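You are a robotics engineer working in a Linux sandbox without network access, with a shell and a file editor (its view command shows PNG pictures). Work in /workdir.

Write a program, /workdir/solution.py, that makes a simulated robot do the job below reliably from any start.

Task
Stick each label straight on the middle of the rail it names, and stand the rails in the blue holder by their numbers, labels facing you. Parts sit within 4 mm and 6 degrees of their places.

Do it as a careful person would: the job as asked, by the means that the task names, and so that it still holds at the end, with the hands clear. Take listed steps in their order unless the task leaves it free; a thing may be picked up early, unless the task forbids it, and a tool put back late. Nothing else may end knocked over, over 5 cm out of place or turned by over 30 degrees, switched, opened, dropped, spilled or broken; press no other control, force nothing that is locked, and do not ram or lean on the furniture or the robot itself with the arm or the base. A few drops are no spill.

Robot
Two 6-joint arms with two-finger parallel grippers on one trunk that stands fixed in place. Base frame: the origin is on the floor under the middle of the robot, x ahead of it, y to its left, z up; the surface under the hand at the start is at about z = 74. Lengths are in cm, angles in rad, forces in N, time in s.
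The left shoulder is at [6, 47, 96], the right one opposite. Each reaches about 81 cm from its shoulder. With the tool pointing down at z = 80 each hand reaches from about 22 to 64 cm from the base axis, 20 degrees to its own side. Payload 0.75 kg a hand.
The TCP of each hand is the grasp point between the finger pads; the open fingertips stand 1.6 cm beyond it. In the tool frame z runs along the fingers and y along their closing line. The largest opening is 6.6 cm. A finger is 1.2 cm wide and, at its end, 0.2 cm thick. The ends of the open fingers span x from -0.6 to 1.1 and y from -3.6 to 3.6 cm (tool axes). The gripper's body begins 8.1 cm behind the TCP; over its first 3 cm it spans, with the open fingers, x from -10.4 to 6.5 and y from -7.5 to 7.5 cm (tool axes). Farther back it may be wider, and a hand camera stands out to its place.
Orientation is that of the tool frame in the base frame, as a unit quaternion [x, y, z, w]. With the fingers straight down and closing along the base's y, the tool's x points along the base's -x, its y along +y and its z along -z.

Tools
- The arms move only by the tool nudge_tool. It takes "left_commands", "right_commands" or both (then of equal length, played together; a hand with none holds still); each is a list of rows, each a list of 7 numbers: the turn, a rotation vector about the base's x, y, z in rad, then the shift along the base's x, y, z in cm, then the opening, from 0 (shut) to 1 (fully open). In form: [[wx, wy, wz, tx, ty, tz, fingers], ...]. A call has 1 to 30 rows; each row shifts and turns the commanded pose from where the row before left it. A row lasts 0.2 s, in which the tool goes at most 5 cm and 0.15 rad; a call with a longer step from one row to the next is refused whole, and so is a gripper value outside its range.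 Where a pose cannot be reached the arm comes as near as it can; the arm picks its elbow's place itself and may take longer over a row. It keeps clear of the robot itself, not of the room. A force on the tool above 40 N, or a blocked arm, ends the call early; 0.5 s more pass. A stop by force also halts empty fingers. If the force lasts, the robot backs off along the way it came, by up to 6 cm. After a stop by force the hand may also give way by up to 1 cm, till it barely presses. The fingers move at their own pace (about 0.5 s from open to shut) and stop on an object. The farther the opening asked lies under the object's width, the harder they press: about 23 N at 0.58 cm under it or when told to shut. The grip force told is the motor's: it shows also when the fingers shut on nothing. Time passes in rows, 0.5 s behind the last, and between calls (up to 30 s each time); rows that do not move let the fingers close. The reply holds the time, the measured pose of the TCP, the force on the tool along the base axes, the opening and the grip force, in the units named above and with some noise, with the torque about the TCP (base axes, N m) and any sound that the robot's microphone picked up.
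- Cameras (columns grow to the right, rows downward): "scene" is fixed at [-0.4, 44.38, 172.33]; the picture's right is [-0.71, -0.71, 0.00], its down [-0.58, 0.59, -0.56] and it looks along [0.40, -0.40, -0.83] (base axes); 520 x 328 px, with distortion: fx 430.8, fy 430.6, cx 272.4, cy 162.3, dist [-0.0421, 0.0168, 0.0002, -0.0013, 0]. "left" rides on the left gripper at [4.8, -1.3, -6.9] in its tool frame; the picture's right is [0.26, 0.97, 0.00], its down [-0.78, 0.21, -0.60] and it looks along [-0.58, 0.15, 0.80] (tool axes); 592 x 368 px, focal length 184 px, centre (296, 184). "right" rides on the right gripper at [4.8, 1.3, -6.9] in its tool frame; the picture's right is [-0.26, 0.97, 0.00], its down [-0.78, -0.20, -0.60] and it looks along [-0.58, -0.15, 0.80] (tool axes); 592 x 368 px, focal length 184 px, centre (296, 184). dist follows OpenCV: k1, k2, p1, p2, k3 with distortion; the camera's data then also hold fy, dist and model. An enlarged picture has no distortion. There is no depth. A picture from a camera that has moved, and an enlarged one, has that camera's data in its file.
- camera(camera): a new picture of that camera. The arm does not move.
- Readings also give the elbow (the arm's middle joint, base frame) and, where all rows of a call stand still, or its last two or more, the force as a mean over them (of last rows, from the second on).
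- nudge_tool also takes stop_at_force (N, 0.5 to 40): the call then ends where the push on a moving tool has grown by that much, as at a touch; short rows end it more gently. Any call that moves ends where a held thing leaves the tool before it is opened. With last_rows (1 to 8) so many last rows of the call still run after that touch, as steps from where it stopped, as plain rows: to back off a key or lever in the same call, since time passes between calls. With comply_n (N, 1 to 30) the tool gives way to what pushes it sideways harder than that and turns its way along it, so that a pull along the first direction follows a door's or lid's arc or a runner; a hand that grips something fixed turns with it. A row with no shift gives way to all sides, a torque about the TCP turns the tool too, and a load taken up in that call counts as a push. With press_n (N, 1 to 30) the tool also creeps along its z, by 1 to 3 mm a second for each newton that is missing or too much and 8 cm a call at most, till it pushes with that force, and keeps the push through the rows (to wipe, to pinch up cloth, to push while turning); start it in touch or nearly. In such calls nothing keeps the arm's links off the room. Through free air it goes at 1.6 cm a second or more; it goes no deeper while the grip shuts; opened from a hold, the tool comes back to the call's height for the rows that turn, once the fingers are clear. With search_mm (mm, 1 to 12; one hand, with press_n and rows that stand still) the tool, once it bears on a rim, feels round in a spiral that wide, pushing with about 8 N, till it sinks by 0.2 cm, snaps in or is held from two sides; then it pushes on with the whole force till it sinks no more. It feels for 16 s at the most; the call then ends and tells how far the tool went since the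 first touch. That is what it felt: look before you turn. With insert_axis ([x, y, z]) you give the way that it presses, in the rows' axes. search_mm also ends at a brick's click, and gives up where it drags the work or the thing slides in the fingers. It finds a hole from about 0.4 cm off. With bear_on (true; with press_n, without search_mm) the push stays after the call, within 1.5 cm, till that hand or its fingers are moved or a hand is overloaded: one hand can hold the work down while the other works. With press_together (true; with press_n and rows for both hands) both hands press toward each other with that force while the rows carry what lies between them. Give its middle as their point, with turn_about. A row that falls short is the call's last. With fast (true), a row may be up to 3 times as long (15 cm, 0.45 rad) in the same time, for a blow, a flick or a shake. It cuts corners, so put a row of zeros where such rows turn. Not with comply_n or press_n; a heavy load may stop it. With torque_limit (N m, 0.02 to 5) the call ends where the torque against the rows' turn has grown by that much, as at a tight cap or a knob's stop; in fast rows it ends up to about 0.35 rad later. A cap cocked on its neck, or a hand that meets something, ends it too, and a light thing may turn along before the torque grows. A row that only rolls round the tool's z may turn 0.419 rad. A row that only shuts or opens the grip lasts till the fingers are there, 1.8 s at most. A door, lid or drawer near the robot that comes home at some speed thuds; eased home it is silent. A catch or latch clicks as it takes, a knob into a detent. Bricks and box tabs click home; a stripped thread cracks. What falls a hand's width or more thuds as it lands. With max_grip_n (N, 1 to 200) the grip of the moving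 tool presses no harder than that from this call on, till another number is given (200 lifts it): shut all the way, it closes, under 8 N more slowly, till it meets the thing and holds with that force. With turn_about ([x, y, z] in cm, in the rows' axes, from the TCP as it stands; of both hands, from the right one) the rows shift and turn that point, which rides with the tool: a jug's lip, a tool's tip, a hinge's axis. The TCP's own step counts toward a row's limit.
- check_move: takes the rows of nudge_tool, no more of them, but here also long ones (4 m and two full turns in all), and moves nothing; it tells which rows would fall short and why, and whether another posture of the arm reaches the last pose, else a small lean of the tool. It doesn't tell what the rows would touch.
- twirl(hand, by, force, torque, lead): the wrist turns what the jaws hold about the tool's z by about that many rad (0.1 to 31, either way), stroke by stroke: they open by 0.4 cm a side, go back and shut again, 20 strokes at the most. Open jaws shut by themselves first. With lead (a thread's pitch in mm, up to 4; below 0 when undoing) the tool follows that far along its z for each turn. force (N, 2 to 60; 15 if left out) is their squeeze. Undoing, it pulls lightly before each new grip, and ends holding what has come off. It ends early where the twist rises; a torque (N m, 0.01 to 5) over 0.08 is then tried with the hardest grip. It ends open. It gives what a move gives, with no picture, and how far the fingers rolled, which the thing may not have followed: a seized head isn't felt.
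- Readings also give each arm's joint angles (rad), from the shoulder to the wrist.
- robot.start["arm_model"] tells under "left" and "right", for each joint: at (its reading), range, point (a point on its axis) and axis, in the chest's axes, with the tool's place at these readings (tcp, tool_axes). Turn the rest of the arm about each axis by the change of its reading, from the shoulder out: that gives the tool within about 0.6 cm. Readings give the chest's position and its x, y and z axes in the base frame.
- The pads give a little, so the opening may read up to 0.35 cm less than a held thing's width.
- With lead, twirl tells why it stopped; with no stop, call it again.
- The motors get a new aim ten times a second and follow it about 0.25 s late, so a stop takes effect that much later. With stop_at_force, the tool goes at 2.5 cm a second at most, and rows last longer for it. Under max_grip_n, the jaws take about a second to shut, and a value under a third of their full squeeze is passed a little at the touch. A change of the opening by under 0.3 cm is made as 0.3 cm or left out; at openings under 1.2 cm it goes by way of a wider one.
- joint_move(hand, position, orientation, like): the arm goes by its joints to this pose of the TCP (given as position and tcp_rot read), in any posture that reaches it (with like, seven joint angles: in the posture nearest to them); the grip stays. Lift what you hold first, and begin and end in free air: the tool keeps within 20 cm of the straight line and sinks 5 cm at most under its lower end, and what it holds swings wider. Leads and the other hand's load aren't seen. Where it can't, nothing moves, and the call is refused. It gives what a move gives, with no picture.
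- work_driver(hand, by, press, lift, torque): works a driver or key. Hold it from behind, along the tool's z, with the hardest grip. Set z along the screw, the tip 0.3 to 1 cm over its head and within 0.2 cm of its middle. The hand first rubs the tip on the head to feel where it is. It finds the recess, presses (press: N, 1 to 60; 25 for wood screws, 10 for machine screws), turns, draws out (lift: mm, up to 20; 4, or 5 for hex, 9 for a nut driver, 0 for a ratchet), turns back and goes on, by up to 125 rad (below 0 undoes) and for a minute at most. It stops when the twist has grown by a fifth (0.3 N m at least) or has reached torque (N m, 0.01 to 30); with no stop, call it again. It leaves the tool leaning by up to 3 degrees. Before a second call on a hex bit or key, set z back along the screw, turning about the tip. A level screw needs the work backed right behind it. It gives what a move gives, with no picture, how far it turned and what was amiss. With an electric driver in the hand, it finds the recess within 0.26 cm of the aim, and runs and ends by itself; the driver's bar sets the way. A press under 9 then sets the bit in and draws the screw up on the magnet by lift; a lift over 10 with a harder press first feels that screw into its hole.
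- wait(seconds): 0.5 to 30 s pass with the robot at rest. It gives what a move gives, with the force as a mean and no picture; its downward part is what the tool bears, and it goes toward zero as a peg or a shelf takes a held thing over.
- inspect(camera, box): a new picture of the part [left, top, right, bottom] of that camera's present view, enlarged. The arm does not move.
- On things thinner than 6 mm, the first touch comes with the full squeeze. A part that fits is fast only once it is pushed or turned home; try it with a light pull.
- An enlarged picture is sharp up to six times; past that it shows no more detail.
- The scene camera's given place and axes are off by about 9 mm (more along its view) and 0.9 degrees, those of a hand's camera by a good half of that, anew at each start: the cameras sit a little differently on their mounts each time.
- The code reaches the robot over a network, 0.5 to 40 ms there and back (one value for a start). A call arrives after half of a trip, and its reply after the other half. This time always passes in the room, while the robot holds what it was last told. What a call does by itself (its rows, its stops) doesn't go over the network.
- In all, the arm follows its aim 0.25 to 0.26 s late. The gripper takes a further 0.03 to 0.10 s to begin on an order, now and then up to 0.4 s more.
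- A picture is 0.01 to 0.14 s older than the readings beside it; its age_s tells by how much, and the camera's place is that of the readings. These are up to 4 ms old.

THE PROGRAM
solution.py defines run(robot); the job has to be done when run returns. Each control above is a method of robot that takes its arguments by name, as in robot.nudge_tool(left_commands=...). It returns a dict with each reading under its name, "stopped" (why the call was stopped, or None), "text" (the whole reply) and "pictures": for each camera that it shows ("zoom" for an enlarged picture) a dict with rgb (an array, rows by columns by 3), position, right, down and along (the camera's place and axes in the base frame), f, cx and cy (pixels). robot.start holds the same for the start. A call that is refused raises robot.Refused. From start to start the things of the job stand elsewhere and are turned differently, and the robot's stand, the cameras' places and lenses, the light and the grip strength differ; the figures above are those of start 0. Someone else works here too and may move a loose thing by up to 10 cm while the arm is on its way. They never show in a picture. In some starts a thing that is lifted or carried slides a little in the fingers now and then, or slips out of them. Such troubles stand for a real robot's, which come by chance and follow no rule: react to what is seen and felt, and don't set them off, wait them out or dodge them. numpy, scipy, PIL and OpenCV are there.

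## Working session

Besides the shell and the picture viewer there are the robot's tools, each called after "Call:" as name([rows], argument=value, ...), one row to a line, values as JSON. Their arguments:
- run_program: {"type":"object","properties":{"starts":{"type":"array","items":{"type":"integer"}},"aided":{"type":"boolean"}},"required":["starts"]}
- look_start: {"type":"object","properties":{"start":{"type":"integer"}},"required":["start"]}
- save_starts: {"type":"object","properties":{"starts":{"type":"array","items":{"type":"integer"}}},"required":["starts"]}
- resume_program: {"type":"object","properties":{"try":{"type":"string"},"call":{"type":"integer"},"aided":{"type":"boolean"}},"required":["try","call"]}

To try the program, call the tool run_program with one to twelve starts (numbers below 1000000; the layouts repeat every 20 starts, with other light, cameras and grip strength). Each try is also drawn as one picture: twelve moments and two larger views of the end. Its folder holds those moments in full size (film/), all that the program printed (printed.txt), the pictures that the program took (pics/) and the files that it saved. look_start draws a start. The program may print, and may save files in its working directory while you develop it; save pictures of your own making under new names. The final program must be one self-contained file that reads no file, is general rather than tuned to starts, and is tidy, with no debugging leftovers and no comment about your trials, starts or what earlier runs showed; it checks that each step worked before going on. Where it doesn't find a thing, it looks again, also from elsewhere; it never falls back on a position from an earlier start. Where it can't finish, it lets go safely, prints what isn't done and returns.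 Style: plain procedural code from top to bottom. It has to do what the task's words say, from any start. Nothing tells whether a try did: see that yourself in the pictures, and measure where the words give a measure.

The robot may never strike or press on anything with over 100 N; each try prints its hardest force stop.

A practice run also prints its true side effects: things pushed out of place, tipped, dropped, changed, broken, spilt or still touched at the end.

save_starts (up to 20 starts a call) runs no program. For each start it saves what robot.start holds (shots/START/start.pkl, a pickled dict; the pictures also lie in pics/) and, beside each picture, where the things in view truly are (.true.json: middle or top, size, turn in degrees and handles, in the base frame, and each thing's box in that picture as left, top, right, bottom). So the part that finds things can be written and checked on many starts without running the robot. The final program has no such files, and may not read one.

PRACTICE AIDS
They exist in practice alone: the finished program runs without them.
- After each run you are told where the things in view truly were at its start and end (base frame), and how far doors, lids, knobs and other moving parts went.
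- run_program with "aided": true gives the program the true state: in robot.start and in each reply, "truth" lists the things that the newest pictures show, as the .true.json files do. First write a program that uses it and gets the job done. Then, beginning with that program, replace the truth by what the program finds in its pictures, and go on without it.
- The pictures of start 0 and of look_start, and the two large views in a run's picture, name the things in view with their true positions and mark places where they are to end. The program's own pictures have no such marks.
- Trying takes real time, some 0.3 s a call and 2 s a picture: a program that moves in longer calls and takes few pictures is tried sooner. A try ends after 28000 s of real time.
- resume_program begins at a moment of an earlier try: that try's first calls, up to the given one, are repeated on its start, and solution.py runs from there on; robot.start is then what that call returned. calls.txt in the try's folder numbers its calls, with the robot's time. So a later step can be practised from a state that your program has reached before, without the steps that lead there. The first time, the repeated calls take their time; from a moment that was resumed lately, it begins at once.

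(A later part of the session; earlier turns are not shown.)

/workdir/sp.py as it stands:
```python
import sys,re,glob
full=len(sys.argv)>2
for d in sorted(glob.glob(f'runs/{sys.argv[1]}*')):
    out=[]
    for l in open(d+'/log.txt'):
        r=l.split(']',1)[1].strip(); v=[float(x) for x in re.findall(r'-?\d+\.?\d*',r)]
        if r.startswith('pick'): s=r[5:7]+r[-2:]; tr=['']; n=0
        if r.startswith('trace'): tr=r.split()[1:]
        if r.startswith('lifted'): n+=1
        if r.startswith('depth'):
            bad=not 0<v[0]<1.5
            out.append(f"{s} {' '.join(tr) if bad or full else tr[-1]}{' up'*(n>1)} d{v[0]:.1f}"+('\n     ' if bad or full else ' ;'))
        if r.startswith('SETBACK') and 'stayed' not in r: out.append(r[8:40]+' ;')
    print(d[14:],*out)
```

Call:
run_program(starts=[120,124,126,127,128,140,144,145,146,150], aided=true)

```text
start 120: the program ran to its end; ended at 348 s after 273 calls; force stops 0; side effects: lb label walnut is still touched; picture: runs/070_start120/film.png
truly, at the start (base frame, cm): walnut rail middle [40.4, 14.3, 74.9], turned -93.0 degrees; walnut rail label middle [30.7, -40.0, 81.6], turned -115.0 degrees; white rail middle [49.1, 38.4, 74.9], turned -83.0 degrees; white rail label middle [35.8, -29.1, 81.6], turned -115.0 degrees; oak rail middle [37.3, 25.0, 74.9], turned -81.0 degrees; oak rail label middle [28.2, -45.4, 81.6], turned -115.0 degrees; grey rail middle [33.8, -11.0, 74.9], turned -5.0 degrees; grey rail label middle [33.3, -34.6, 81.6], turned -115.0 degrees; labelling leaflet middle [67.5, -6.6, 87.3], turned -85.0 degrees; part label dispenser middle [35.8, -39.0, 77.7], turned -115.0 degrees; ribbon box middle [75.0, 34.0, 76.5], turned -100.0 degrees
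truly, at the end (base frame, cm): walnut rail middle [40.4, 14.3, 74.9], turned -93.0 degrees; walnut rail label middle [31.8, -40.6, 88.3], turned -115.0 degrees; white rail middle [49.1, 38.4, 74.9], turned -83.0 degrees; white rail label middle [29.7, -11.5, 74.1], turned 0.0 degrees; oak rail middle [37.3, 25.0, 74.9], turned -81.0 degrees; oak rail label middle [29.4, -45.9, 81.5], turned -116.0 degrees; grey rail middle [35.5, -11.3, 74.9], turned -2.0 degrees; grey rail label middle [30.3, -11.7, 74.0], turned -11.0 degrees; part label dispenser middle [35.7, -39.0, 77.7], turned -115.0 degrees

start 124: the program crashed; ended at 133 s after 89 calls; force stops 1, the hardest at 53 N; side effects: lb label grey is still touched; picture: runs/070_start124/film.png
truly, at the start (base frame, cm): walnut rail middle [30.3, 8.8, 74.9], turned -97.0 degrees; walnut rail label middle [30.9, -50.4, 81.6], turned -96.0 degrees; white rail middle [34.3, 30.3, 74.9], turned -111.0 degrees; white rail label middle [32.2, -38.5, 81.6], turned -96.0 degrees; oak rail middle [31.5, 18.7, 74.9], turned -83.0 degrees; oak rail label middle [30.2, -56.4, 81.6], turned -96.0 degrees; grey rail middle [25.9, -14.2, 74.9], turned -102.0 degrees; grey rail label middle [31.5, -44.4, 81.6], turned -96.0 degrees
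truly, at the end (base frame, cm): walnut rail middle [30.3, 8.8, 74.9], turned -97.0 degrees; walnut rail label middle [30.8, -50.4, 81.5], turned -96.0 degrees; white rail middle [34.3, 30.3, 74.9], turned -111.0 degrees; white rail label middle [32.2, -38.5, 81.5], turned -96.0 degrees; oak rail middle [31.5, 18.7, 74.9], turned -83.0 degrees; oak rail label middle [30.2, -56.4, 81.5], turned -96.0 degrees; grey rail middle [26.2, -13.6, 74.9], turned -103.0 degrees; grey rail label middle [26.8, -11.8, 77.5], turned -3.0 degrees; part label dispenser middle [35.3, -47.9, 77.7], turned -96.0 degrees; labelling leaflet middle [66.7, -17.1, 87.3], turned -91.0 degrees
Traceback (most recent call last):
  File "solution.py", line 1872, in run
    try: test(robot)
         ~~~~^^^^^^^
  File "solution.py", line 1869, in test
    if k<3: dispose(P)
            ~~~~~~~^^^
  File "solution.py", line 1857, in dispose
    travel('right',at_label(T,*OVER_RAIL[0])); lead_label(T,[OVER_RAIL[2],laying(2.5),laying(1.3),PINNING[1]]); set_grip('right',1.25); lead_label(T,PINNING[-2:])
                                                                                                                                        ~~~~~~~~~~^^^^^^^^^^^^^^^^
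  File "solution.py", line 1493, in lead_label
    raise Trouble("the fingers met something at the label")
<run_path>.Trouble: the fingers met something at the label

start 126: the program ran to its end; ended at 291 s after 229 calls; force stops 0; side effects: lb label walnut is still touched; picture: runs/070_start126/film.png
truly, at the start (base frame, cm): walnut rail middle [36.2, 4.8, 74.9], turned -90.0 degrees; walnut rail label middle [29.6, -52.8, 81.6], turned -85.0 degrees; white rail middle [36.4, 28.5, 74.9], turned -61.0 degrees; white rail label middle [28.5, -40.8, 81.6], turned -85.0 degrees; oak rail middle [37.9, 14.4, 74.9], turned -82.0 degrees; oak rail label middle [30.2, -58.8, 81.6], turned -85.0 degrees; grey rail middle [29.2, -8.7, 74.9], turned -91.0 degrees; grey rail label middle [29.1, -46.8, 81.6], turned -85.0 degrees; labelling leaflet middle [64.7, -21.1, 87.3], turned -89.0 degrees; ribbon box middle [75.0, 24.0, 76.5], turned -100.0 degrees
truly, at the end (base frame, cm): walnut rail middle [36.2, 4.8, 74.9], turned -90.0 degrees; walnut rail label middle [30.3, -53.3, 88.4], turned -86.0 degrees; white rail middle [36.4, 28.5, 74.9], turned -61.0 degrees; white rail label middle [28.0, -17.2, 74.1], turned -1.0 degrees; oak rail middle [37.9, 14.4, 74.9], turned -82.0 degrees; grey rail middle [29.2, -8.7, 74.9], turned -91.0 degrees; part label dispenser middle [33.5, -49.4, 77.7], turned -85.0 degrees

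start 127: the program crashed; ended at 154 s after 117 calls; force stops 1, the hardest at 50 N; side effects: lb grey is still touched; picture: runs/070_start127/film.png
truly, at the start (base frame, cm): walnut rail middle [42.7, -1.4, 74.9], turned -82.0 degrees; walnut rail label middle [47.3, -62.8, 81.6], turned -87.0 degrees; white rail middle [39.6, 23.9, 74.9], turned 5.0 degrees; white rail label middle [46.7, -50.8, 81.6], turned -87.0 degrees; oak rail middle [43.0, 7.5, 74.9], turned -90.0 degrees; oak rail label middle [47.6, -68.8, 81.6], turned -87.0 degrees; grey rail middle [32.5, -22.0, 74.9], turned 27.0 degrees; grey rail label middle [47.0, -56.8, 81.6], turned -87.0 degrees; labelling leaflet middle [76.0, -23.7, 87.3], turned -75.0 degrees
truly, at the end (base frame, cm): walnut rail middle [42.7, -1.4, 74.9], turned -82.0 degrees; walnut rail label middle [47.3, -62.8, 81.5], turned -87.0 degrees; white rail middle [39.6, 23.9, 74.9], turned 5.0 degrees; white rail label middle [46.7, -50.8, 81.5], turned -87.0 degrees; oak rail middle [43.0, 7.5, 74.9], turned -90.0 degrees; oak rail label middle [37.4, -19.3, 75.1], turned -14.0 degrees; grey rail middle [32.6, -22.0, 74.9], turned 27.0 degrees; grey rail label middle [49.0, -56.8, 81.7], turned -108.0 degrees; part label dispenser middle [51.3, -59.6, 77.7], turned -87.0 degrees; labelling leaflet middle [76.0, -23.7, 87.3], turned -75.0 degrees
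Traceback (most recent call last):
  File "solution.py", line 1872, in run
    try: test(robot)
         ~~~~^^^^^^^
  File "solution.py", line 1869, in test
    if k<3: dispose(P)
            ~~~~~~~^^^
  File "solution.py", line 1857, in dispose
    travel('right',at_label(T,*OVER_RAIL[0])); lead_label(T,[OVER_RAIL[2],laying(2.5),laying(1.3),PINNING[1]]); set_grip('right',1.25); lead_label(T,PINNING[-2:])
                                               ~~~~~~~~~~^^^^^^^^^^^^^^^^^^^^^^^^^^^^^^^^^^^^^^^^^^^^^^^^^^^^^
  File "solution.py", line 1493, in lead_label
    raise Trouble("the fingers met something at the label")
<run_path>.Trouble: the fingers met something at the label

start 128: the program crashed; ended at 141 s after 96 calls; force stops 1, the hardest at 40 N; side effects: lb label grey is still touched; picture: runs/070_start128/film.png
truly, at the start (base frame, cm): walnut rail middle [42.6, 8.3, 74.9], turned -90.0 degrees; walnut rail label middle [37.1, -51.6, 81.6], turned -83.0 degrees; white rail middle [45.6, 32.9, 74.9], turned 18.0 degrees; white rail label middle [35.7, -39.7, 81.6], turned -83.0 degrees; oak rail middle [39.8, 15.8, 74.9], turned -88.0 degrees; oak rail label middle [37.8, -57.6, 81.6], turned -83.0 degrees; grey rail middle [29.9, -17.4, 74.9], turned 168.0 degrees; grey rail label middle [36.4, -45.7, 81.6], turned -83.0 degrees; labelling leaflet middle [73.3, -12.9, 87.3], turned -92.0 degrees
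truly, at the end (base frame, cm): walnut rail middle [42.6, 8.3, 74.9], turned -90.0 degrees; walnut rail label middle [37.1, -51.6, 81.5], turned -83.0 degrees; white rail middle [45.6, 32.9, 74.9], turned 18.0 degrees; white rail label middle [35.7, -39.7, 81.5], turned -83.0 degrees; oak rail middle [39.8, 15.8, 74.9], turned -88.0 degrees; oak rail label middle [37.8, -57.6, 81.5], turned -83.0 degrees; grey rail middle [30.7, -17.3, 74.9], turned 169.0 degrees; grey rail label middle [32.8, -10.6, 75.9], turned 2.0 degrees; part label dispenser middle [40.9, -48.2, 77.7], turned -83.0 degrees; labelling leaflet middle [73.3, -12.9, 87.3], turned -92.0 degrees
Traceback (most recent call last):
  File "solution.py", line 1872, in run
    try: test(robot)
         ~~~~^^^^^^^
  File "solution.py", line 1869, in test
    if k<3: dispose(P)
            ~~~~~~~^^^
  File "solution.py", line 1857, in dispose
    travel('right',at_label(T,*OVER_RAIL[0])); lead_label(T,[OVER_RAIL[2],laying(2.5),laying(1.3),PINNING[1]]); set_grip('right',1.25); lead_label(T,PINNING[-2:])
                                                                                                                                        ~~~~~~~~~~^^^^^^^^^^^^^^^^
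  File "solution.py", line 1493, in lead_label
    raise Trouble("the fingers met something at the label")
<run_path>.Trouble: the fingers met something at the label

start 140: the program ran to its end; ended at 396 s after 335 calls; force stops 1, the hardest at 44 N; side effects: lb label walnut is still touched; picture: runs/070_start140/film.png
truly, at the start (base frame, cm): walnut rail middle [40.4, 14.3, 74.9], turned -93.0 degrees; walnut rail label middle [30.7, -40.0, 81.6], turned -115.0 degrees; white rail middle [49.1, 38.4, 74.9], turned -83.0 degrees; white rail label middle [35.8, -29.1, 81.6], turned -115.0 degrees; oak rail middle [37.3, 25.0, 74.9], turned -81.0 degrees; oak rail label middle [28.2, -45.4, 81.6], turned -115.0 degrees; grey rail middle [33.8, -11.0, 74.9], turned -5.0 degrees; grey rail label middle [33.3, -34.6, 81.6], turned -115.0 degrees; part label dispenser middle [35.8, -39.0, 77.7], turned -115.0 degrees; labelling leaflet middle [67.5, -6.6, 87.3], turned -85.0 degrees
truly, at the end (base frame, cm): walnut rail middle [40.4, 14.3, 74.9], turned -93.0 degrees; walnut rail label middle [32.0, -41.2, 88.0], turned -116.0 degrees; white rail middle [49.1, 38.4, 74.9], turned -83.0 degrees; white rail label middle [36.9, -29.8, 81.6], turned -116.0 degrees; oak rail middle [37.3, 25.0, 74.9], turned -81.0 degrees; oak rail label middle [29.7, -11.8, 74.1], turned 0.0 degrees; grey rail middle [34.6, -11.2, 74.9], turned -1.0 degrees; grey rail label middle [29.7, -12.7, 74.0], turned -3.0 degrees; part label dispenser middle [35.8, -39.0, 77.7], turned -115.0 degrees

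start 144: the program crashed; ended at 139 s after 92 calls; force stops 1, the hardest at 45 N; side effects: lb grey is still touched; picture: runs/070_start144/film.png
truly, at the start (base frame, cm): walnut rail middle [30.3, 8.8, 74.9], turned -97.0 degrees; walnut rail label middle [30.9, -50.4, 81.6], turned -96.0 degrees; white rail middle [34.3, 30.3, 74.9], turned -111.0 degrees; white rail label middle [32.2, -38.5, 81.6], turned -96.0 degrees; oak rail middle [31.5, 18.7, 74.9], turned -83.0 degrees; oak rail label middle [30.2, -56.4, 81.6], turned -96.0 degrees; grey rail middle [25.9, -14.2, 74.9], turned -102.0 degrees; grey rail label middle [31.5, -44.4, 81.6], turned -96.0 degrees
truly, at the end (base frame, cm): walnut rail middle [30.3, 8.8, 74.9], turned -97.0 degrees; walnut rail label middle [30.9, -50.4, 81.5], turned -96.0 degrees; white rail middle [34.3, 30.3, 74.9], turned -111.0 degrees; white rail label middle [32.2, -38.5, 81.5], turned -96.0 degrees; oak rail middle [31.5, 18.7, 74.9], turned -83.0 degrees; oak rail label middle [30.2, -56.4, 81.5], turned -96.0 degrees; grey rail middle [26.0, -14.0, 74.9], turned -103.0 degrees; grey rail label middle [26.7, -10.3, 75.9], turned 0.0 degrees; part label dispenser middle [35.3, -47.9, 77.7], turned -96.0 degrees; labelling leaflet middle [66.7, -17.1, 87.3], turned -91.0 degrees
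Traceback (most recent call last):
  File "solution.py", line 1872, in run
    try: test(robot)
         ~~~~^^^^^^^
  File "solution.py", line 1869, in test
    if k<3: dispose(P)
            ~~~~~~~^^^
  File "solution.py", line 1857, in dispose
    travel('right',at_label(T,*OVER_RAIL[0])); lead_label(T,[OVER_RAIL[2],laying(2.5),laying(1.3),PINNING[1]]); set_grip('right',1.25); lead_label(T,PINNING[-2:])
                                                                                                                                        ~~~~~~~~~~^^^^^^^^^^^^^^^^
  File "solution.py", line 1493, in lead_label
    raise Trouble("the fingers met something at the label")
<run_path>.Trouble: the fingers met something at the label

start 145: the program ran to its end; ended at 302 s after 240 calls; force stops 0; side effects: lb label walnut is still touched; picture: runs/070_start145/film.png
truly, at the start (base frame, cm): walnut rail middle [29.4, 9.4, 74.9], turned -88.0 degrees; walnut rail label middle [29.9, -47.3, 81.6], turned -83.0 degrees; white rail middle [42.6, 31.5, 74.9], turned -116.0 degrees; white rail label middle [28.5, -35.3, 81.6], turned -83.0 degrees; oak rail middle [23.7, 17.0, 74.9], turned -91.0 degrees; oak rail label middle [30.6, -53.2, 81.6], turned -83.0 degrees; grey rail middle [26.9, -15.7, 74.9], turned -60.0 degrees; grey rail label middle [29.2, -41.3, 81.6], turned -83.0 degrees; labelling leaflet middle [65.6, -10.5, 87.3], turned -80.0 degrees; part label dispenser middle [33.6, -43.8, 77.7], turned -83.0 degrees
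truly, at the end (base frame, cm): walnut rail middle [29.4, 9.4, 74.9], turned -88.0 degrees; walnut rail label middle [30.1, -47.1, 87.9], turned -84.0 degrees; white rail middle [42.6, 31.5, 74.9], turned -116.0 degrees; white rail label middle [25.8, -12.5, 74.1], turned -1.0 degrees; oak rail middle [23.7, 17.0, 74.9], turned -91.0 degrees; grey rail middle [28.3, -18.7, 74.9], turned -65.0 degrees; part label dispenser middle [33.6, -43.8, 77.7], turned -83.0 degrees

start 146: the program crashed; ended at 224 s after 163 calls; force stops 1, the hardest at 40 N; side effects: lb label white is still touched; picture: runs/070_start146/film.png
truly, at the start (base frame, cm): walnut rail middle [36.2, 4.9, 74.9], turned -90.0 degrees; walnut rail label middle [29.7, -52.8, 81.6], turned -85.0 degrees; white rail middle [36.4, 28.5, 74.9], turned -61.0 degrees; white rail label middle [28.6, -40.8, 81.6], turned -85.0 degrees; oak rail middle [37.9, 14.4, 74.9], turned -82.0 degrees; oak rail label middle [30.2, -58.8, 81.6], turned -85.0 degrees; grey rail middle [29.2, -8.7, 74.9], turned -91.0 degrees; grey rail label middle [29.1, -46.8, 81.6], turned -85.0 degrees; labelling leaflet middle [64.7, -21.0, 87.3], turned -89.0 degrees; part label dispenser middle [33.5, -49.4, 77.7], turned -85.0 degrees
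truly, at the end (base frame, cm): walnut rail middle [36.2, 4.9, 74.9], turned -90.0 degrees; walnut rail label middle [29.6, -52.8, 81.5], turned -85.0 degrees; white rail middle [36.4, 28.5, 74.9], turned -61.0 degrees; white rail label middle [27.3, -17.6, 75.4], turned 3.0 degrees; oak rail middle [37.9, 14.4, 74.9], turned -82.0 degrees; oak rail label middle [27.1, -17.0, 74.3], turned 7.0 degrees; grey rail middle [29.2, -8.7, 74.9], turned -91.0 degrees; grey rail label middle [27.5, -18.5, 74.0], turned 0.0 degrees; part label dispenser middle [33.5, -49.4, 77.7], turned -85.0 degrees; labelling leaflet middle [64.7, -21.0, 87.3], turned -89.0 degrees
Traceback (most recent call last):
  File "solution.py", line 1872, in run
    try: test(robot)
         ~~~~^^^^^^^
  File "solution.py", line 1869, in test
    if k<3: dispose(P)
            ~~~~~~~^^^
  File "solution.py", line 1857, in dispose
    travel('right',at_label(T,*OVER_RAIL[0])); lead_label(T,[OVER_RAIL[2],laying(2.5),laying(1.3),PINNING[1]]); set_grip('right',1.25); lead_label(T,PINNING[-2:])
                                               ~~~~~~~~~~^^^^^^^^^^^^^^^^^^^^^^^^^^^^^^^^^^^^^^^^^^^^^^^^^^^^^
  File "solution.py", line 1493, in lead_label
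    raise Trouble("the fingers met something at the label")
<run_path>.Trouble: the fingers met something at the label

start 150: the program ran to its end; ended at 277 s after 212 calls; force stops 0; side effects: lb label walnut is still touched; picture: runs/070_start150/film.png
truly, at the start (base frame, cm): walnut rail middle [33.3, 7.4, 74.9], turned -88.0 degrees; walnut rail label middle [29.7, -48.0, 81.6], turned -103.0 degrees; white rail middle [43.6, 34.0, 74.9], turned 35.0 degrees; white rail label middle [32.5, -36.3, 81.6], turned -103.0 degrees; oak rail middle [25.0, 15.9, 74.9], turned -90.0 degrees; oak rail label middle [28.4, -53.8, 81.6], turned -103.0 degrees; grey rail middle [27.4, -16.7, 74.9], turned 104.0 degrees; grey rail label middle [31.1, -42.2, 81.6], turned -103.0 degrees; labelling leaflet middle [63.3, -12.8, 87.3], turned -102.0 degrees; part label dispenser middle [34.5, -46.0, 77.7], turned -103.0 degrees
truly, at the end (base frame, cm): walnut rail middle [33.3, 7.4, 74.9], turned -88.0 degrees; walnut rail label middle [30.2, -48.1, 88.2], turned -103.0 degrees; white rail middle [43.6, 34.0, 74.9], turned 35.0 degrees; white rail label middle [27.9, -11.9, 74.1], turned -1.0 degrees; oak rail middle [25.0, 15.9, 74.9], turned -90.0 degrees; grey rail middle [27.8, -19.0, 74.9], turned 97.0 degrees; part label dispenser middle [34.4, -46.0, 77.7], turned -103.0 degrees
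```

```bash
cd /workdir; python3 sp.py 070
```

```text
120 gr75 46,45|1,10,0 d0.7 ; oa75 17,-119|0,0,0 43,14|1,8,0 52,31|1,11,0 35,30|1,9,0 50,25|1,10,0 41,31|1,9,0 16,21|0,5,0 49,33|1,10,0 23,19|0,9,9 38,31|1,10,10 36,22|0,9,10 35,26|0,10,10 35,36|0,11,11 41,27|2,9,4 32,33|2,8,5 up d-5.7
      oa75 18,-124|0,3,3 48,24|1,12,13 65,29|1,13,15 51,32|1,13,13 50,20|8,3,2 48,31|8,3,2 49,30|8,3,2 33,26|8,3,2 40,23|8,3,2 47,33|8,3,2 40,22|8,3,2 43,33|8,3,2 30,18|8,3,2 54,40|8,3,2 31,27|8,3,2 d-6.0
      oa70 25,-97|0,3,2 62,31|1,14,15 61,38|1,15,16 46,30|0,12,13 43,30|4,0,0 46,34|4,0,0 30,25|4,0,0 23,29|4,0,0 45,27|4,0,0 40,36|4,0,0 d-5.8
      wh55 40,28|1,7,0 d0.2 ; wa75 29,25|1,8,0 d0.6 ;
124 gr70 32,18|1,7,0 d0.6 ;
126 gr70 35,25|1,9,0 d0.8 ; oa65 22,-73|0,0,0 50,27|1,10,2 59,46|1,10,0 35,23|2,3,4 37,39|3,6,6 42,20|2,5,5 31,26|2,3,3 25,22|2,0,1 39,29|2,0,1 d-5.2
      oa65 30,42|1,9,10 d0.4 ; wh70 53,48|3,12,12 up d0.4 ; wa65 45,28|1,9,0 d0.7 ;
127 gr65 6,-105|0,0,0 28,-23|0,0,0 36,20|0,4,0 39,21|0,4,0 44,34|0,7,0 38,27|-1,6,6 54,44|1,8,8 40,25|1,4,1 d-5.5
      can't get at the grey label ; can't get at the grey label ; oa65 37,69|1,10,8 d0.9 ;
128 gr75 21,23|1,7,0 d0.7 ;
140 gr75 27,18|0,7,0 d0.9 ; oa75 32,25|1,9,0 d0.8 ; wh55 27,-59|0,0,0 33,16|1,5,0 32,32|1,7,0 23,18|3,0,0 43,35|3,0,0 32,15|3,0,0 30,15|3,0,0 32,30|3,0,0 d-4.5
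      wh55 37,-60|0,0,0 48,17|0,4,4 55,26|0,5,1 44,29|0,4,5 35,13|0,1,1 53,32|0,0,0 47,28|0,0,0 50,29|0,0,0 d-4.5
      wh55 53,-97|0,0,0 58,-13|0,6,7 65,14|1,9,10 65,26|2,9,9 59,27|11,0,1 60,35|11,0,1 55,37|11,0,1 67,32|11,0,1 d-5.0
      wa75 19,-113|0,0,0 48,14|2,10,0 63,37|8,0,0 46,18|8,0,0 25,20|8,0,0 40,27|8,0,0 30,22|8,0,0 45,35|8,0,0 23,21|8,0,0 29,37|8,0,0 21,25|8,0,0 34,24|8,0,0 30,46|8,0,0 33,33|8,0,0 43,37|8,0,0 d-6.2
      wa75 15,-135|0,0,0 44,15|1,12,13 68,33|2,15,17 49,35|-1,15,13 48,19|0,14,12 42,28|13,0,0 40,22|13,0,0 55,40|13,0,0 36,34|13,0,0 41,27|13,0,0 44,27|13,0,0 43,40|13,0,0 41,27|13,0,0 52,32|13,0,0 55,43|13,0,0 d-6.3
      wa75 24,20|-2,11,0 d1.1 ;
144 gr75 31,39|1,9,0 d1.1 ;
145 gr75 43,35|1,9,0 d0.8 ; oa65 27,-99|0,0,0 45,12|2,7,7 45,36|2,8,8 39,12|2,4,4 41,27|2,6,6 39,26|2,5,5 42,35|2,7,7 36,26|2,4,4 40,27|4,0,0 d-5.4
      oa65 21,19|0,5,6 d0.2 ; wh70 55,41|1,11,0 d1.0 ; wa70 47,45|1,10,0 d0.5 ;
146 gr70 43,32|1,10,0 d0.8 ; oa65 40,32|0,8,0 d1.2 ; wh70 43,30|1,10,0 d0.8 ;
150 gr70 41,32|1,10,0 d1.0 ; oa75 10,-126|0,0,0 55,23|1,12,0 66,41|2,13,0 38,21|1,9,0 33,16|0,8,0 24,15|0,7,0 44,30|1,10,0 38,28|1,9,0 48,37|1,11,0 31,22|0,9,0 30,23|0,9,0 38,38|1,9,0 36,26|0,9,0 39,26|1,10,0 37,35|1,9,0 d1.5
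      wh75 30,27|1,9,0 d0.9 ; wa70 47,34|1,10,0 d0.7 ;
```

```bash
cd /workdir && ls && wc -l src/*.py && cat mk.sh && cat src/a_base.py src/b_see.py
```

```text
__pycache__
an1.py
an10.py
an11.py
an12.py
an13.py
an14.py
an15.py
an16.py
an17.py
an18.py
an19.py
an2.py
an20.py
an21.py
an22.py
an23.py
an24.py
an25.py
an26.py
an27.py
an28.py
an29.py
an3.py
an30.py
an31.py
an32.py
an4.py
an5.py
an6.py
an7.py
an8.py
an9.py
cal17.pkl
callat.sh
crop.py
ed.py
exp.py
exp_job.py
exp_pick.py
fing.pkl
fitfk.py
last.sh
lg.sh
lg2.sh
lib0.py
log.txt
mk.sh
mont.py
obs.pkl
off.py
pics
pl1.py
py.sh
runs
shots
sm.py
sm2.py
sm3.py
sm4.py
sm5.py
sm6.py
solution.py
sp.py
src
src_old
src_old2
src_old3
src_old4
src_old5
src_old6
src_two
start0
tools_montage.py
v
vis0.py
zm.py
  325 src/a_base.py
  189 src/b_see.py
  285 src/c_things.py
  140 src/d_room.py
   76 src/dev.py
  200 src/e_survey.py
  189 src/f_plan.py
  149 src/g_rails.py
  206 src/h_labels.py
   96 src/i_job.py
 1855 total
cd /workdir; cat src/[a-z]_*.py src/dev.py exp.py > solution.py; python3 -m py_compile solution.py
"""Label the four rails and stand them in the blue holder.

Lengths are in cm and poses are 4 x 4 matrices in the base frame.  The arms' readings are off by
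some degrees, so one Kalman filter learns each arm's joint offsets and camera mount together with
the places of the things, from the edges that the hand cameras see.
"""
import re
from itertools import islice, permutations, product

import cv2
import numpy as np

S = {}          # the robot, its last readings and all that has been learnt so far
HANDS = ("left", "right")


class Trouble(Exception):
    """A step did not work."""


class DeadEnd(Trouble):
    """A step can't be taken as things stand."""


# ---------------------------------------------------------------- geometry

inv = np.linalg.inv
norm = np.linalg.norm
rad = np.radians


def unit(v):
    return np.array(v, float) / norm(v)


def wrap(angle):
    return (angle + np.pi) % (2 * np.pi) - np.pi


def turn(vector):
    return cv2.Rodrigues(np.array(vector, float))[0]


def turn_vector(R):
    v = np.array([R[2, 1] - R[1, 2], R[0, 2] - R[2, 0], R[1, 0] - R[0, 1]]) / 2
    sine, cosine = norm(v), (np.trace(R) - 1) / 2
    if cosine < -0.99:
        return cv2.Rodrigues(R)[0].ravel()
    return v * (np.arctan2(sine, cosine) / sine if sine > 1e-9 else 1)


def frame(R=np.eye(3), p=(0, 0, 0)):
    T = np.eye(4)
    T[:3, :3], T[:3, 3] = R, p
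    return T


def shift(x=0, y=0, z=0):
    return frame(p=(x, y, z))


def about_x(a):
    c, s = np.cos(a), np.sin(a)
    return np.array([[1, 0, 0, 0], [0, c, -s, 0], [0, s, c, 0], [0, 0, 0, 1.0]])


def about_y(a):
    c, s = np.cos(a), np.sin(a)
    return np.array([[c, 0, s, 0], [0, 1, 0, 0], [-s, 0, c, 0], [0, 0, 0, 1.0]])


def about_z(a):
    c, s = np.cos(a), np.sin(a)
    return np.array([[c, -s, 0, 0], [s, c, 0, 0], [0, 0, 1, 0], [0, 0, 0, 1.0]])


def apply(T, points):
    return np.asarray(points, float) @ T[:3, :3].T + T[:3, 3]


def small_move(d):
    return frame(turn(d[3:]), d[:3])


def difference(A, B):
    """The shift and turn, in the axes of A, that lead from A to B."""
    D = inv(A) @ B
    return np.r_[D[:3, 3], turn_vector(D[:3, :3])]


def between(A, B, share):
    return A @ small_move(difference(A, B) * share)


def pointing(heading, pitch, roll=0):
    """Fingers along a heading, pitched below the level; at roll 0 the camera is underneath."""
    return about_z(heading) @ about_y(np.pi / 2 + pitch) @ about_z(roll)


def yaw_of(v):
    return np.arctan2(v[1], v[0])


# ---------------------------------------------------------------- the arms

SHOULDER = {"left": np.array([6.0, 47.0, 96.0]), "right": np.array([6.0, -47.0, 96.0])}
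UPPER_ARM, ELBOW_BEND, FOREARM, HAND = 30.585, 0.19595, 30.0, 19.97
JOINT_RANGE = np.array([[-3.05, -1.81, 0.04, -3.05, -1.83, -3.05], [3.05, 1.22, 3.1, 3.05, 2.19, 3.05]])
FRICTION_LAG = np.array([0.0025, 0.012, 0.0065, 0.004, 0.005, 0.003])
FULL_GAP = 6.6
TIP = np.array([0.36, 0.0, 1.5])       # middle of the shut fingertips in the tool frame


def forward(hand, q):
    a, b = q[1] + ELBOW_BEND, q[1] + q[2]
    wrist = shift(UPPER_ARM * np.sin(a) + FOREARM * np.sin(b), 0, UPPER_ARM * np.cos(a) + FOREARM * np.cos(b))
    return (shift(*SHOULDER[hand]) @ about_z(q[0]) @ wrist @ about_y(b) @ about_z(q[3])
            @ about_y(q[4]) @ about_z(q[5]) @ shift(z=HAND))


def inverse(hand, T):
    """Joint angles with the elbow up and the wrist bent down; None where the arm is too short."""
    wrist = T[:3, 3] - HAND * T[:3, 2] - SHOULDER[hand]
    d = norm(wrist)
    if not 2 < d < UPPER_ARM + FOREARM - 0.01:
        return None
    waist, lean = yaw_of(wrist), np.arccos(wrist[2] / d)
    a = lean - np.arccos((UPPER_ARM ** 2 + d * d - FOREARM ** 2) / (2 * UPPER_ARM * d))
    b = lean + np.arccos((FOREARM ** 2 + d * d - UPPER_ARM ** 2) / (2 * FOREARM * d))
    M = (about_z(waist) @ about_y(b)).T[:3, :3] @ T[:3, :3]
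    return np.array([waist, a - ELBOW_BEND, b - a + ELBOW_BEND, np.arctan2(M[1, 2], M[0, 2]),
                     np.arccos(np.clip(M[2, 2], -1, 1)), np.arctan2(M[2, 1], -M[2, 0])])


def joints(hand):
    q = np.array(S["reading"][hand + "_joint angles"])[[0, 1, 3, 4, 5, 6]]
    return q * [-1, 1, 1, -1, 1, -1] if hand == "left" else q


def gap(hand):
    return S["reading"][hand + "_finger_gap"]


def joint_errors(hand, q, x=None):
    """True minus read joint angles: fixed offsets, and a sag that grows with the reach."""
    e = value(hand, x)
    a, b = np.sin(q[1] + ELBOW_BEND), np.sin(q[1] + q[2])
    return e[:6] + [0, e[6] * (a + b - 1.2), e[7] * (b - 0.9), 0, 0, 0]


def tool_pose(hand):
    q = joints(hand)
    return forward(hand, q + joint_errors(hand, q))


def joints_for(hand, T):
    """What the joints have to read for the tool to be truly at T; None if out of reach."""
    q = inverse(hand, T)
    if q is None:
        return None
    q = q - joint_errors(hand, q)
    return q if (q > JOINT_RANGE[0]).all() and (q < JOINT_RANGE[1]).all() else None


# ---------------------------------------------------------------- the filter

def add_unknown(name, mean, spread):
    """Enter an unknown in the filter, or forget what was known of it."""
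    if name not in S["index"]:
        n = len(S["x"])
        S["index"][name] = slice(n, n + len(mean))
        S["x"], S["P"] = np.pad(S["x"], (0, len(mean))), np.pad(S["P"], (0, len(mean)))
    i = S["index"][name]
    S["x"][i] = mean
    S["P"][i, :] = S["P"][:, i] = 0
    S["P"][i, i] = np.diag(np.square(spread))


def value(name, x=None):
    return (S["x"] if x is None else x)[S["index"][name]]


def sensitivity(pose_of, names, x):
    """The pose that the state x stands for, and how it changes with the named unknowns."""
    T, H = pose_of(x), np.zeros((6, len(x)))
    for name in names:
        for k in range(S["index"][name].start, S["index"][name].stop):
            nudged = x.copy()
            nudged[k] += 1e-4
            H[:, k] = difference(T, pose_of(nudged)) / 1e-4
    return T, H


def learn(pose_of, names, seen, noise):
    """An iterated Kalman update from a seen pose; one too far from the expected is left out."""
    x = S["x"]
    for _ in range(3):
        expected, H = sensitivity(pose_of, names, x)
        residual = difference(expected, seen) + H @ (x - S["x"])
        weight = inv(H @ S["P"] @ H.T + noise)
        gain = S["P"] @ H.T @ weight
        x = S["x"] + gain @ residual
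    if not residual @ weight @ residual < 45:
        return False
    P = S["P"] - gain @ H @ S["P"]
    S["x"], S["P"] = x, (P + P.T) / 2
    return True


# ---------------------------------------------------------------- moving

def play(hand, rows, **options):
    for k in range(0, len(rows), 30):
        part = [[float(v) for v in row] for row in rows[k:k + 30]]
        S["reading"] = S["robot"].nudge_tool(**{hand + "_commands": part}, **options)
        if S["reading"]["stopped"]:
            return False
    return True


def rows_through(hand, path):
    poses = [forward(hand, q) for q in path]
    return np.array([np.r_[turn_vector(B[:3, :3] @ A[:3, :3].T), B[:3, 3] - A[:3, 3], S["grip"][hand]]
                     for A, B in zip(poses, poses[1:])])


def shortfall(hand, poses):
    """By how much the robot would fall short of the poses in order to keep clear of itself."""
    path = [joints_for(hand, T) for T in poses]
    if any(q is None for q in path):
        return np.inf
    rows = rows_through(hand, [*np.linspace(joints(hand), path[0], 9), *path[1:]])
    text = S["robot"].check_move(**{hand + "_commands": rows.tolist()})["text"]
    return max((float(cm) for row, cm in re.findall(r"row (\d+): [^;]*; short by ([\d.]+)", text) if int(row) >= 8),
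               default=0)


def rows_along(hand, path, step=4.5):
    """Rows that follow a path of joint angles."""
    rows = []
    for q0, q1 in zip(path, path[1:]):
        for n in range(1, 200):
            part = rows_through(hand, np.linspace(q0, q1, n + 1))
            if (norm(part[:, :3], axis=1).max() < 0.14 and norm(part[:, 3:6], axis=1).max() < step
                    and np.abs(q1 - q0).max() / n < 0.2):
                break
        rows += list(part)
    return rows


def with_opening(hand, rows, opening):
    """The same move, with the fingers going to a new opening on the way."""
    change = opening / FULL_GAP - S["grip"][hand]
    stages = max(1, int(abs(change) * FULL_GAP / 0.4))
    parts = -(-stages // len(rows))
    rows = np.repeat(np.array(rows) / parts, parts, axis=0)
    rows[:, 6] = S["grip"][hand] + change * np.ceil(np.arange(1, len(rows) + 1) * stages / len(rows)) / stages
    rows[:, 6], S["grip"][hand] = np.clip(rows[:, 6], 0, 1), opening / FULL_GAP
    return rows


def follow(hand, path, step=4.5, opening=None):
    """Lead the joints along a path; each one's command runs ahead by what friction holds back.
    What they fall short beyond that is made up for in the next move."""
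    start, lag, before = joints(hand), S["lag"][hand], S["lead"][hand]
    commands, last = [start + before], start
    for q in path:
        moves = np.abs(q - last) > 0.0016
        lead = 0.85 * lag * np.sign(q - last) * moves
        last = np.where(moves, q, last)
        commands.append(last + lead)
    rows = rows_along(hand, commands, step)
    done = play(hand, rows if opening is None else with_opening(hand, rows, opening))
    S["lead"][hand] = np.clip(commands[-1] - joints(hand), -lag, lag) if done else np.zeros(6)
    return done


def settle(hand, q, within=0.1, tries=8):
    """Each move ends a little off by chance: try again till the tool is near enough."""
    for k in range(tries):
        d = difference(forward(hand, joints(hand)), forward(hand, q))
        if norm(d[:3]) < within * (1 + k / tries) and norm(d[3:]) < 0.01 + within / 15:
            break
        if k > 1 and norm(d[:3]) > within + 1:
            raise Trouble(f"the {hand} arm is held back")
        follow(hand, [q])


def line(hand, poses, step=3.0):
    """Joint path on which the tool goes straight from pose to pose; None if it can't."""
    path = []
    for A, B in zip(poses, poses[1:]):
        d = difference(A, B)
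        n = int(max(norm(d[:3]) / step, norm(d[3:]) / 0.12)) + 1
        path += [joints_for(hand, between(A, B, k / n)) for k in range(1, n + 1)]
    if any(q is None for q in path) or (len(path) > 1 and np.abs(np.diff(path, axis=0)).max() > 1):
        return None
    return path


def slide(hand, *poses, step=3.0, within=0.1, **options):
    """Go in straight lines through the poses, and settle on the last unless within is None."""
    path = line(hand, [tool_pose(hand), *poses], step)
    if path is None:
        raise Trouble(f"the {hand} arm can't reach")
    done = follow(hand, path, **options)
    if done and within:
        settle(hand, path[-1], within)
    return done


def creep(hand, goal, step=0.35):
    """Go straight to a pose in small steps, which the arm keeps to best; False if the tool is held back."""
    start = tool_pose(hand)
    count = int(norm(difference(start, goal)[:3]) / step) + 1
    for k in range(1, count + 1):
        T = between(start, goal, k / count)
        if not slide(hand, T, within=None) or norm(difference(tool_pose(hand), T)[:3]) > 0.8:
            return False
    return True


def set_grip(hand, opening, **options):
    S["grip"][hand] = opening / FULL_GAP
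    play(hand, [[0] * 6 + [S["grip"][hand]]], **options)


# ---------------------------------------------------------------- edges in pictures

FINGER_EDGES = [((0.83, 0.16, 1.6), (1.67, 1.9, -2.5), 20), ((0.85, 0.01, 1.5), (-0.124, 0, 1.47), 8),
                ((-0.124, 0, 1.47), (-1.718, 0.434, -2.995), 20)]
FINGER_HULLS = [[(0.85, 0, 1.55), (0.83, 0.16, 1.6), (-0.15, 0, 1.5), (1.67, 1.9, -2.5), (1.65, 0.4, -2.5),
                 (-3.05, 0.8, -6.7), (-3.05, 3, -6.7), (2.05, 2.8, -4.5)],
                [(1.65, 0.4, -2.5), (1.75, 2.4, -2.7), (2.65, 0.5, -3.6), (2.65, 2.4, -3.6), (2.95, 0.6, -4.4),
                 (2.95, 2.5, -4.4), (2.75, 0.7, -6), (2.75, 2.7, -6), (-1.25, 0.7, -6.7), (-1.25, 3, -6.7)]]


def camera_frame(picture):
    U, _, V = np.linalg.svd(np.stack([picture["right"], picture["down"], picture["along"]], 1))
    return frame(U @ V, picture["position"])


def look(hand, box=None):
    """A picture of the hand's camera, or an enlarged part of its view."""
    if box is None:
        picture = S["robot"].camera(camera=hand)["pictures"][hand]
    else:
        picture = S["robot"].inspect(camera=hand, box=[int(v) for v in box])["pictures"]["zoom"]
    q = joints(hand)
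    view = dict(picture, hand=hand, q=q, gap=gap(hand),
                read=camera_frame(picture) @ inv(S["mount"][hand]) @ inv(forward(hand, q)),
                light=cv2.GaussianBlur(picture["rgb"].astype(np.float32), (0, 0), 0.7) + 12)
    view["hidden"] = finger_mask(view)
    log_view(view)  # DEV
    return view


def mount(hand, x=None):
    e = value(hand + " camera", x)
    return S["mount"][hand] @ small_move(e)


def camera_pose(view, x=None):
    hand, q = view["hand"], view["q"]
    return view["read"] @ forward(hand, q + joint_errors(hand, q, x)) @ mount(hand, x)


def pixels(view, points):
    """Where points given in the camera's axes appear."""
    depth = np.maximum(points[..., 2:], 0.5)
    return view["f"] * points[..., :2] / depth + [view["cx"] - 0.5, view["cy"] - 0.5]


def sample(image, uv, outside=None):
    uv = uv.astype(np.float32)
    border = cv2.BORDER_REPLICATE if outside is None else cv2.BORDER_CONSTANT
    return cv2.remap(image, uv[..., 0], uv[..., 1], cv2.INTER_LINEAR, borderMode=border, borderValue=outside or 0)


def on_finger(points, side, opening):
    return (np.array(points, float) + [0, opening / 2, 0]) * [1, side, 1]


def cover(view, mask, points, grow=0):
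    """Paint the outline of points given in the camera's axes into a mask."""
    hull = cv2.convexHull(np.clip(pixels(view, points), -20000, 20000).astype(np.int32))
    cv2.fillConvexPoly(mask, hull, 1)
    if grow:
        cv2.polylines(mask, [hull], True, 1, int(2 * grow * view["f"] / 184) + 1)


def finger_mask(view):
    mask = np.zeros(view["rgb"].shape[:2], np.uint8)
    for side in (1, -1):
        for hull in FINGER_HULLS:
            cover(view, mask, apply(inv(mount(view["hand"])), on_finger(hull, side, view["gap"])), 2.5)
    return mask


def edge(a, b, inside, sign, count):
    """Points on an edge; each row: place, direction, way to the inside, +1 / -1 / 0 for a
    brighter / darker / unknown inside."""
    a, b = np.array(a, float), np.array(b, float)
    along = unit(b - a)
    inward = unit(inside - a - ((inside - a) @ along) * along)
    return np.array([np.r_[a + (b - a) * (k + 0.5) / count, along, inward, sign] for k in range(count)])


def outline(corners, sign, spacing=0.25, sides=(0, 1, 2, 3)):
    C = np.array(corners, float)
    return np.vstack([edge(C[k], C[(k + 1) % 4], C.mean(0), sign, max(2, int(norm(C[k] - C[(k + 1) % 4]) / spacing)))
                      for k in sides])


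def rectangle(x0, x1, y0, y1, z=0):
    return [(x0, y0, z), (x1, y0, z), (x1, y1, z), (x0, y1, z)]


def moved(model, T):
    return np.c_[apply(T, model[:, :3]), model[:, 3:6] @ T[:3, :3].T, model[:, 6:9] @ T[:3, :3].T, model[:, 9]]


def find_edges(view, model, T, radius, hidden):
    """The strongest edge across each model point: its place, normal, weight, and if it's in sight."""
    points = apply(T, model[:, :3])
    uv = pixels(view, points)
    along = pixels(view, apply(T, model[:, :3] + 0.01 * model[:, 3:6])) - uv
    along /= norm(along, axis=1)[:, None] + 1e-9
    normal = np.c_[-along[:, 1], along[:, 0]]
    inward = pixels(view, apply(T, model[:, :3] + 0.01 * model[:, 6:9])) - uv
    normal *= np.where((inward * normal).sum(1) < 0, -1, 1)[:, None]
    s = np.arange(-radius - 1, radius + 1.01, 0.5)
    across = uv[:, None] + s[None, :, None] * normal[:, None]
    profile = np.mean([sample(view["light"], across + k * along[:, None]) for k in (-3, -1.5, 0, 1.5, 3)], axis=0)
    slope, s = (profile[:, 4:] - profile[:, :-4]) / profile.mean(1, keepdims=True), s[2:-2]
    greenness = slope @ np.float32((-0.5, 1, -0.5))
    strength = np.where(model[:, 9:] * slope.mean(2) < 0, 0, np.sqrt((slope ** 2).mean(2) + 1.5 * greenness ** 2))
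    low, mid, high = strength[:, :-2], strength[:, 1:-1], strength[:, 2:]
    peaks = np.sqrt(mid) * (mid >= np.maximum(low, high)) * (1 - 0.4 * (s[1:-1] / radius) ** 2)
    best = (np.arange(len(model)), peaks.argmax(1))
    low, mid, high = low[best], mid[best], high[best]
    offset = s[1:-1][best[1]] + 0.25 * np.clip((low - high) / np.minimum(low - 2 * mid + high, -1e-6), -1, 1)
    found = uv + offset[:, None] * normal
    size = np.array(view["rgb"].shape[1::-1])
    seen = (uv > 2).all(1) & (uv < size - 3).all(1) & (points[:, 2] > 1)
    if hidden is not None:
        seen &= sample(hidden, np.stack([uv, found], 1)).max(1) == 0
    return found, normal, seen * (peaks[best] > 0) * np.clip((mid - 0.025) / 0.08, 0, 1), seen


def fit_edges(view, model, expected, spread, radii, hidden, start=None):
    """The pose, in the camera's axes, that lays the model on the picture's edges.  spread is the
    covariance of the expected pose."""
    T, stiffness = (expected if start is None else start), inv(spread)
    for radius in radii:
        found, normal, weight, seen = find_edges(view, model, T, radius, hidden)
        for share in (0.6, 0.4, 0.3, 0.25):
            points = apply(T, model[:, :3])
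            error = ((pixels(view, points) - found) * normal).sum(1)
            depth = np.maximum(points[:, 2:], 0.5)
            slope = (np.c_[normal, -(normal * points[:, :2]).sum(1) / depth[:, 0]] * view["f"] / depth) @ T[:3, :3]
            J = np.c_[slope, np.cross(model[:, :3], slope)]
            scale = max(0.7, radius * share)
            w = weight / (1 + (error / scale) ** 2) ** 2 / (4 * scale ** 2)
            information = J.T @ (J * w[:, None])
            T = T @ small_move(-np.linalg.solve(information + stiffness,
                                                J.T @ (w * error) + stiffness @ difference(expected, T)))
    good = (weight > 0.2) & (np.abs(error) < 1.2)
    return dict(pose=T, information=information, good=good, seen=seen, count=good.sum(),
                share=good.sum() / max(seen.sum(), 1))


def search_edges(view, model, expected, spread, hidden):
    """Like fit_edges, but from several first guesses where the expected pose is vague."""
    points = model[::7, :3]
    uv = pixels(view, apply(expected, points))
    inside = (uv > 0).all(1) & (uv < view["rgb"].shape[1::-1]).all(1)
    root, chance = np.linalg.cholesky(spread), np.random.default_rng(0)
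    guesses = [expected @ small_move(root @ chance.normal(size=6)) for _ in range(48)]
    blur = np.mean([norm(pixels(view, apply(T, points)) - uv, axis=1)[inside].mean() for T in guesses]
                   ) if inside.any() else 0
    radii = [r for r in (12, 8, 5) if r < 2.5 * blur + 3] + [3, 2, 2]
    best = fit_edges(view, model, expected, 4 * spread, radii, hidden)
    starts = [(expected, (3, 2, 2))] + [(T, radii) for T in guesses[:max(0, int(2 * blur - 6))]]
    for T, radii in starts:
        if best["share"] > 0.87 and best["count"] > 40:
            break
        best = max(best, fit_edges(view, model, expected, 4 * spread, radii, hidden, T), key=lambda f: f["count"])
    return best


def measure(view, model, pose_of, names, hidden, slack=(0.05, 0.003), least=(30, 0.55), accept=None):
    """Find a model near where the filter expects it in the picture, and learn from that."""
    if len(model) < least[0]:
        return False
    expected, H = sensitivity(pose_of, names, S["x"])
    floor = np.diag(np.repeat(slack, 3) ** 2)
    fit = search_edges(view, model, expected, H @ S["P"] @ H.T + 4 * floor, hidden)
    fit["noise"] = inv(fit["information"] + np.diag([0.01] * 3 + [1] * 3)) + floor
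    ok = (fit["count"] >= least[0] and fit["share"] >= least[1] and (accept is None or accept(fit))
          and learn(pose_of, names, fit["pose"], fit["noise"]))
    note(view, model, fit, names, ok)  # DEV
    return ok


def fingers_model(opening):
    return np.vstack([edge(*on_finger([a, b, (0.15, 0.6, -0.6)], side, opening), -1, count)[1:-1]
                      for side in (1, -1) for a, b, count in FINGER_EDGES])


def measure_fingers(view):
    hand = view["hand"]
    return measure(view, fingers_model(view["gap"]), lambda x: inv(mount(hand, x)), [hand + " camera"],
                   None, (0.015, 0.002), (50, 0.6))
```

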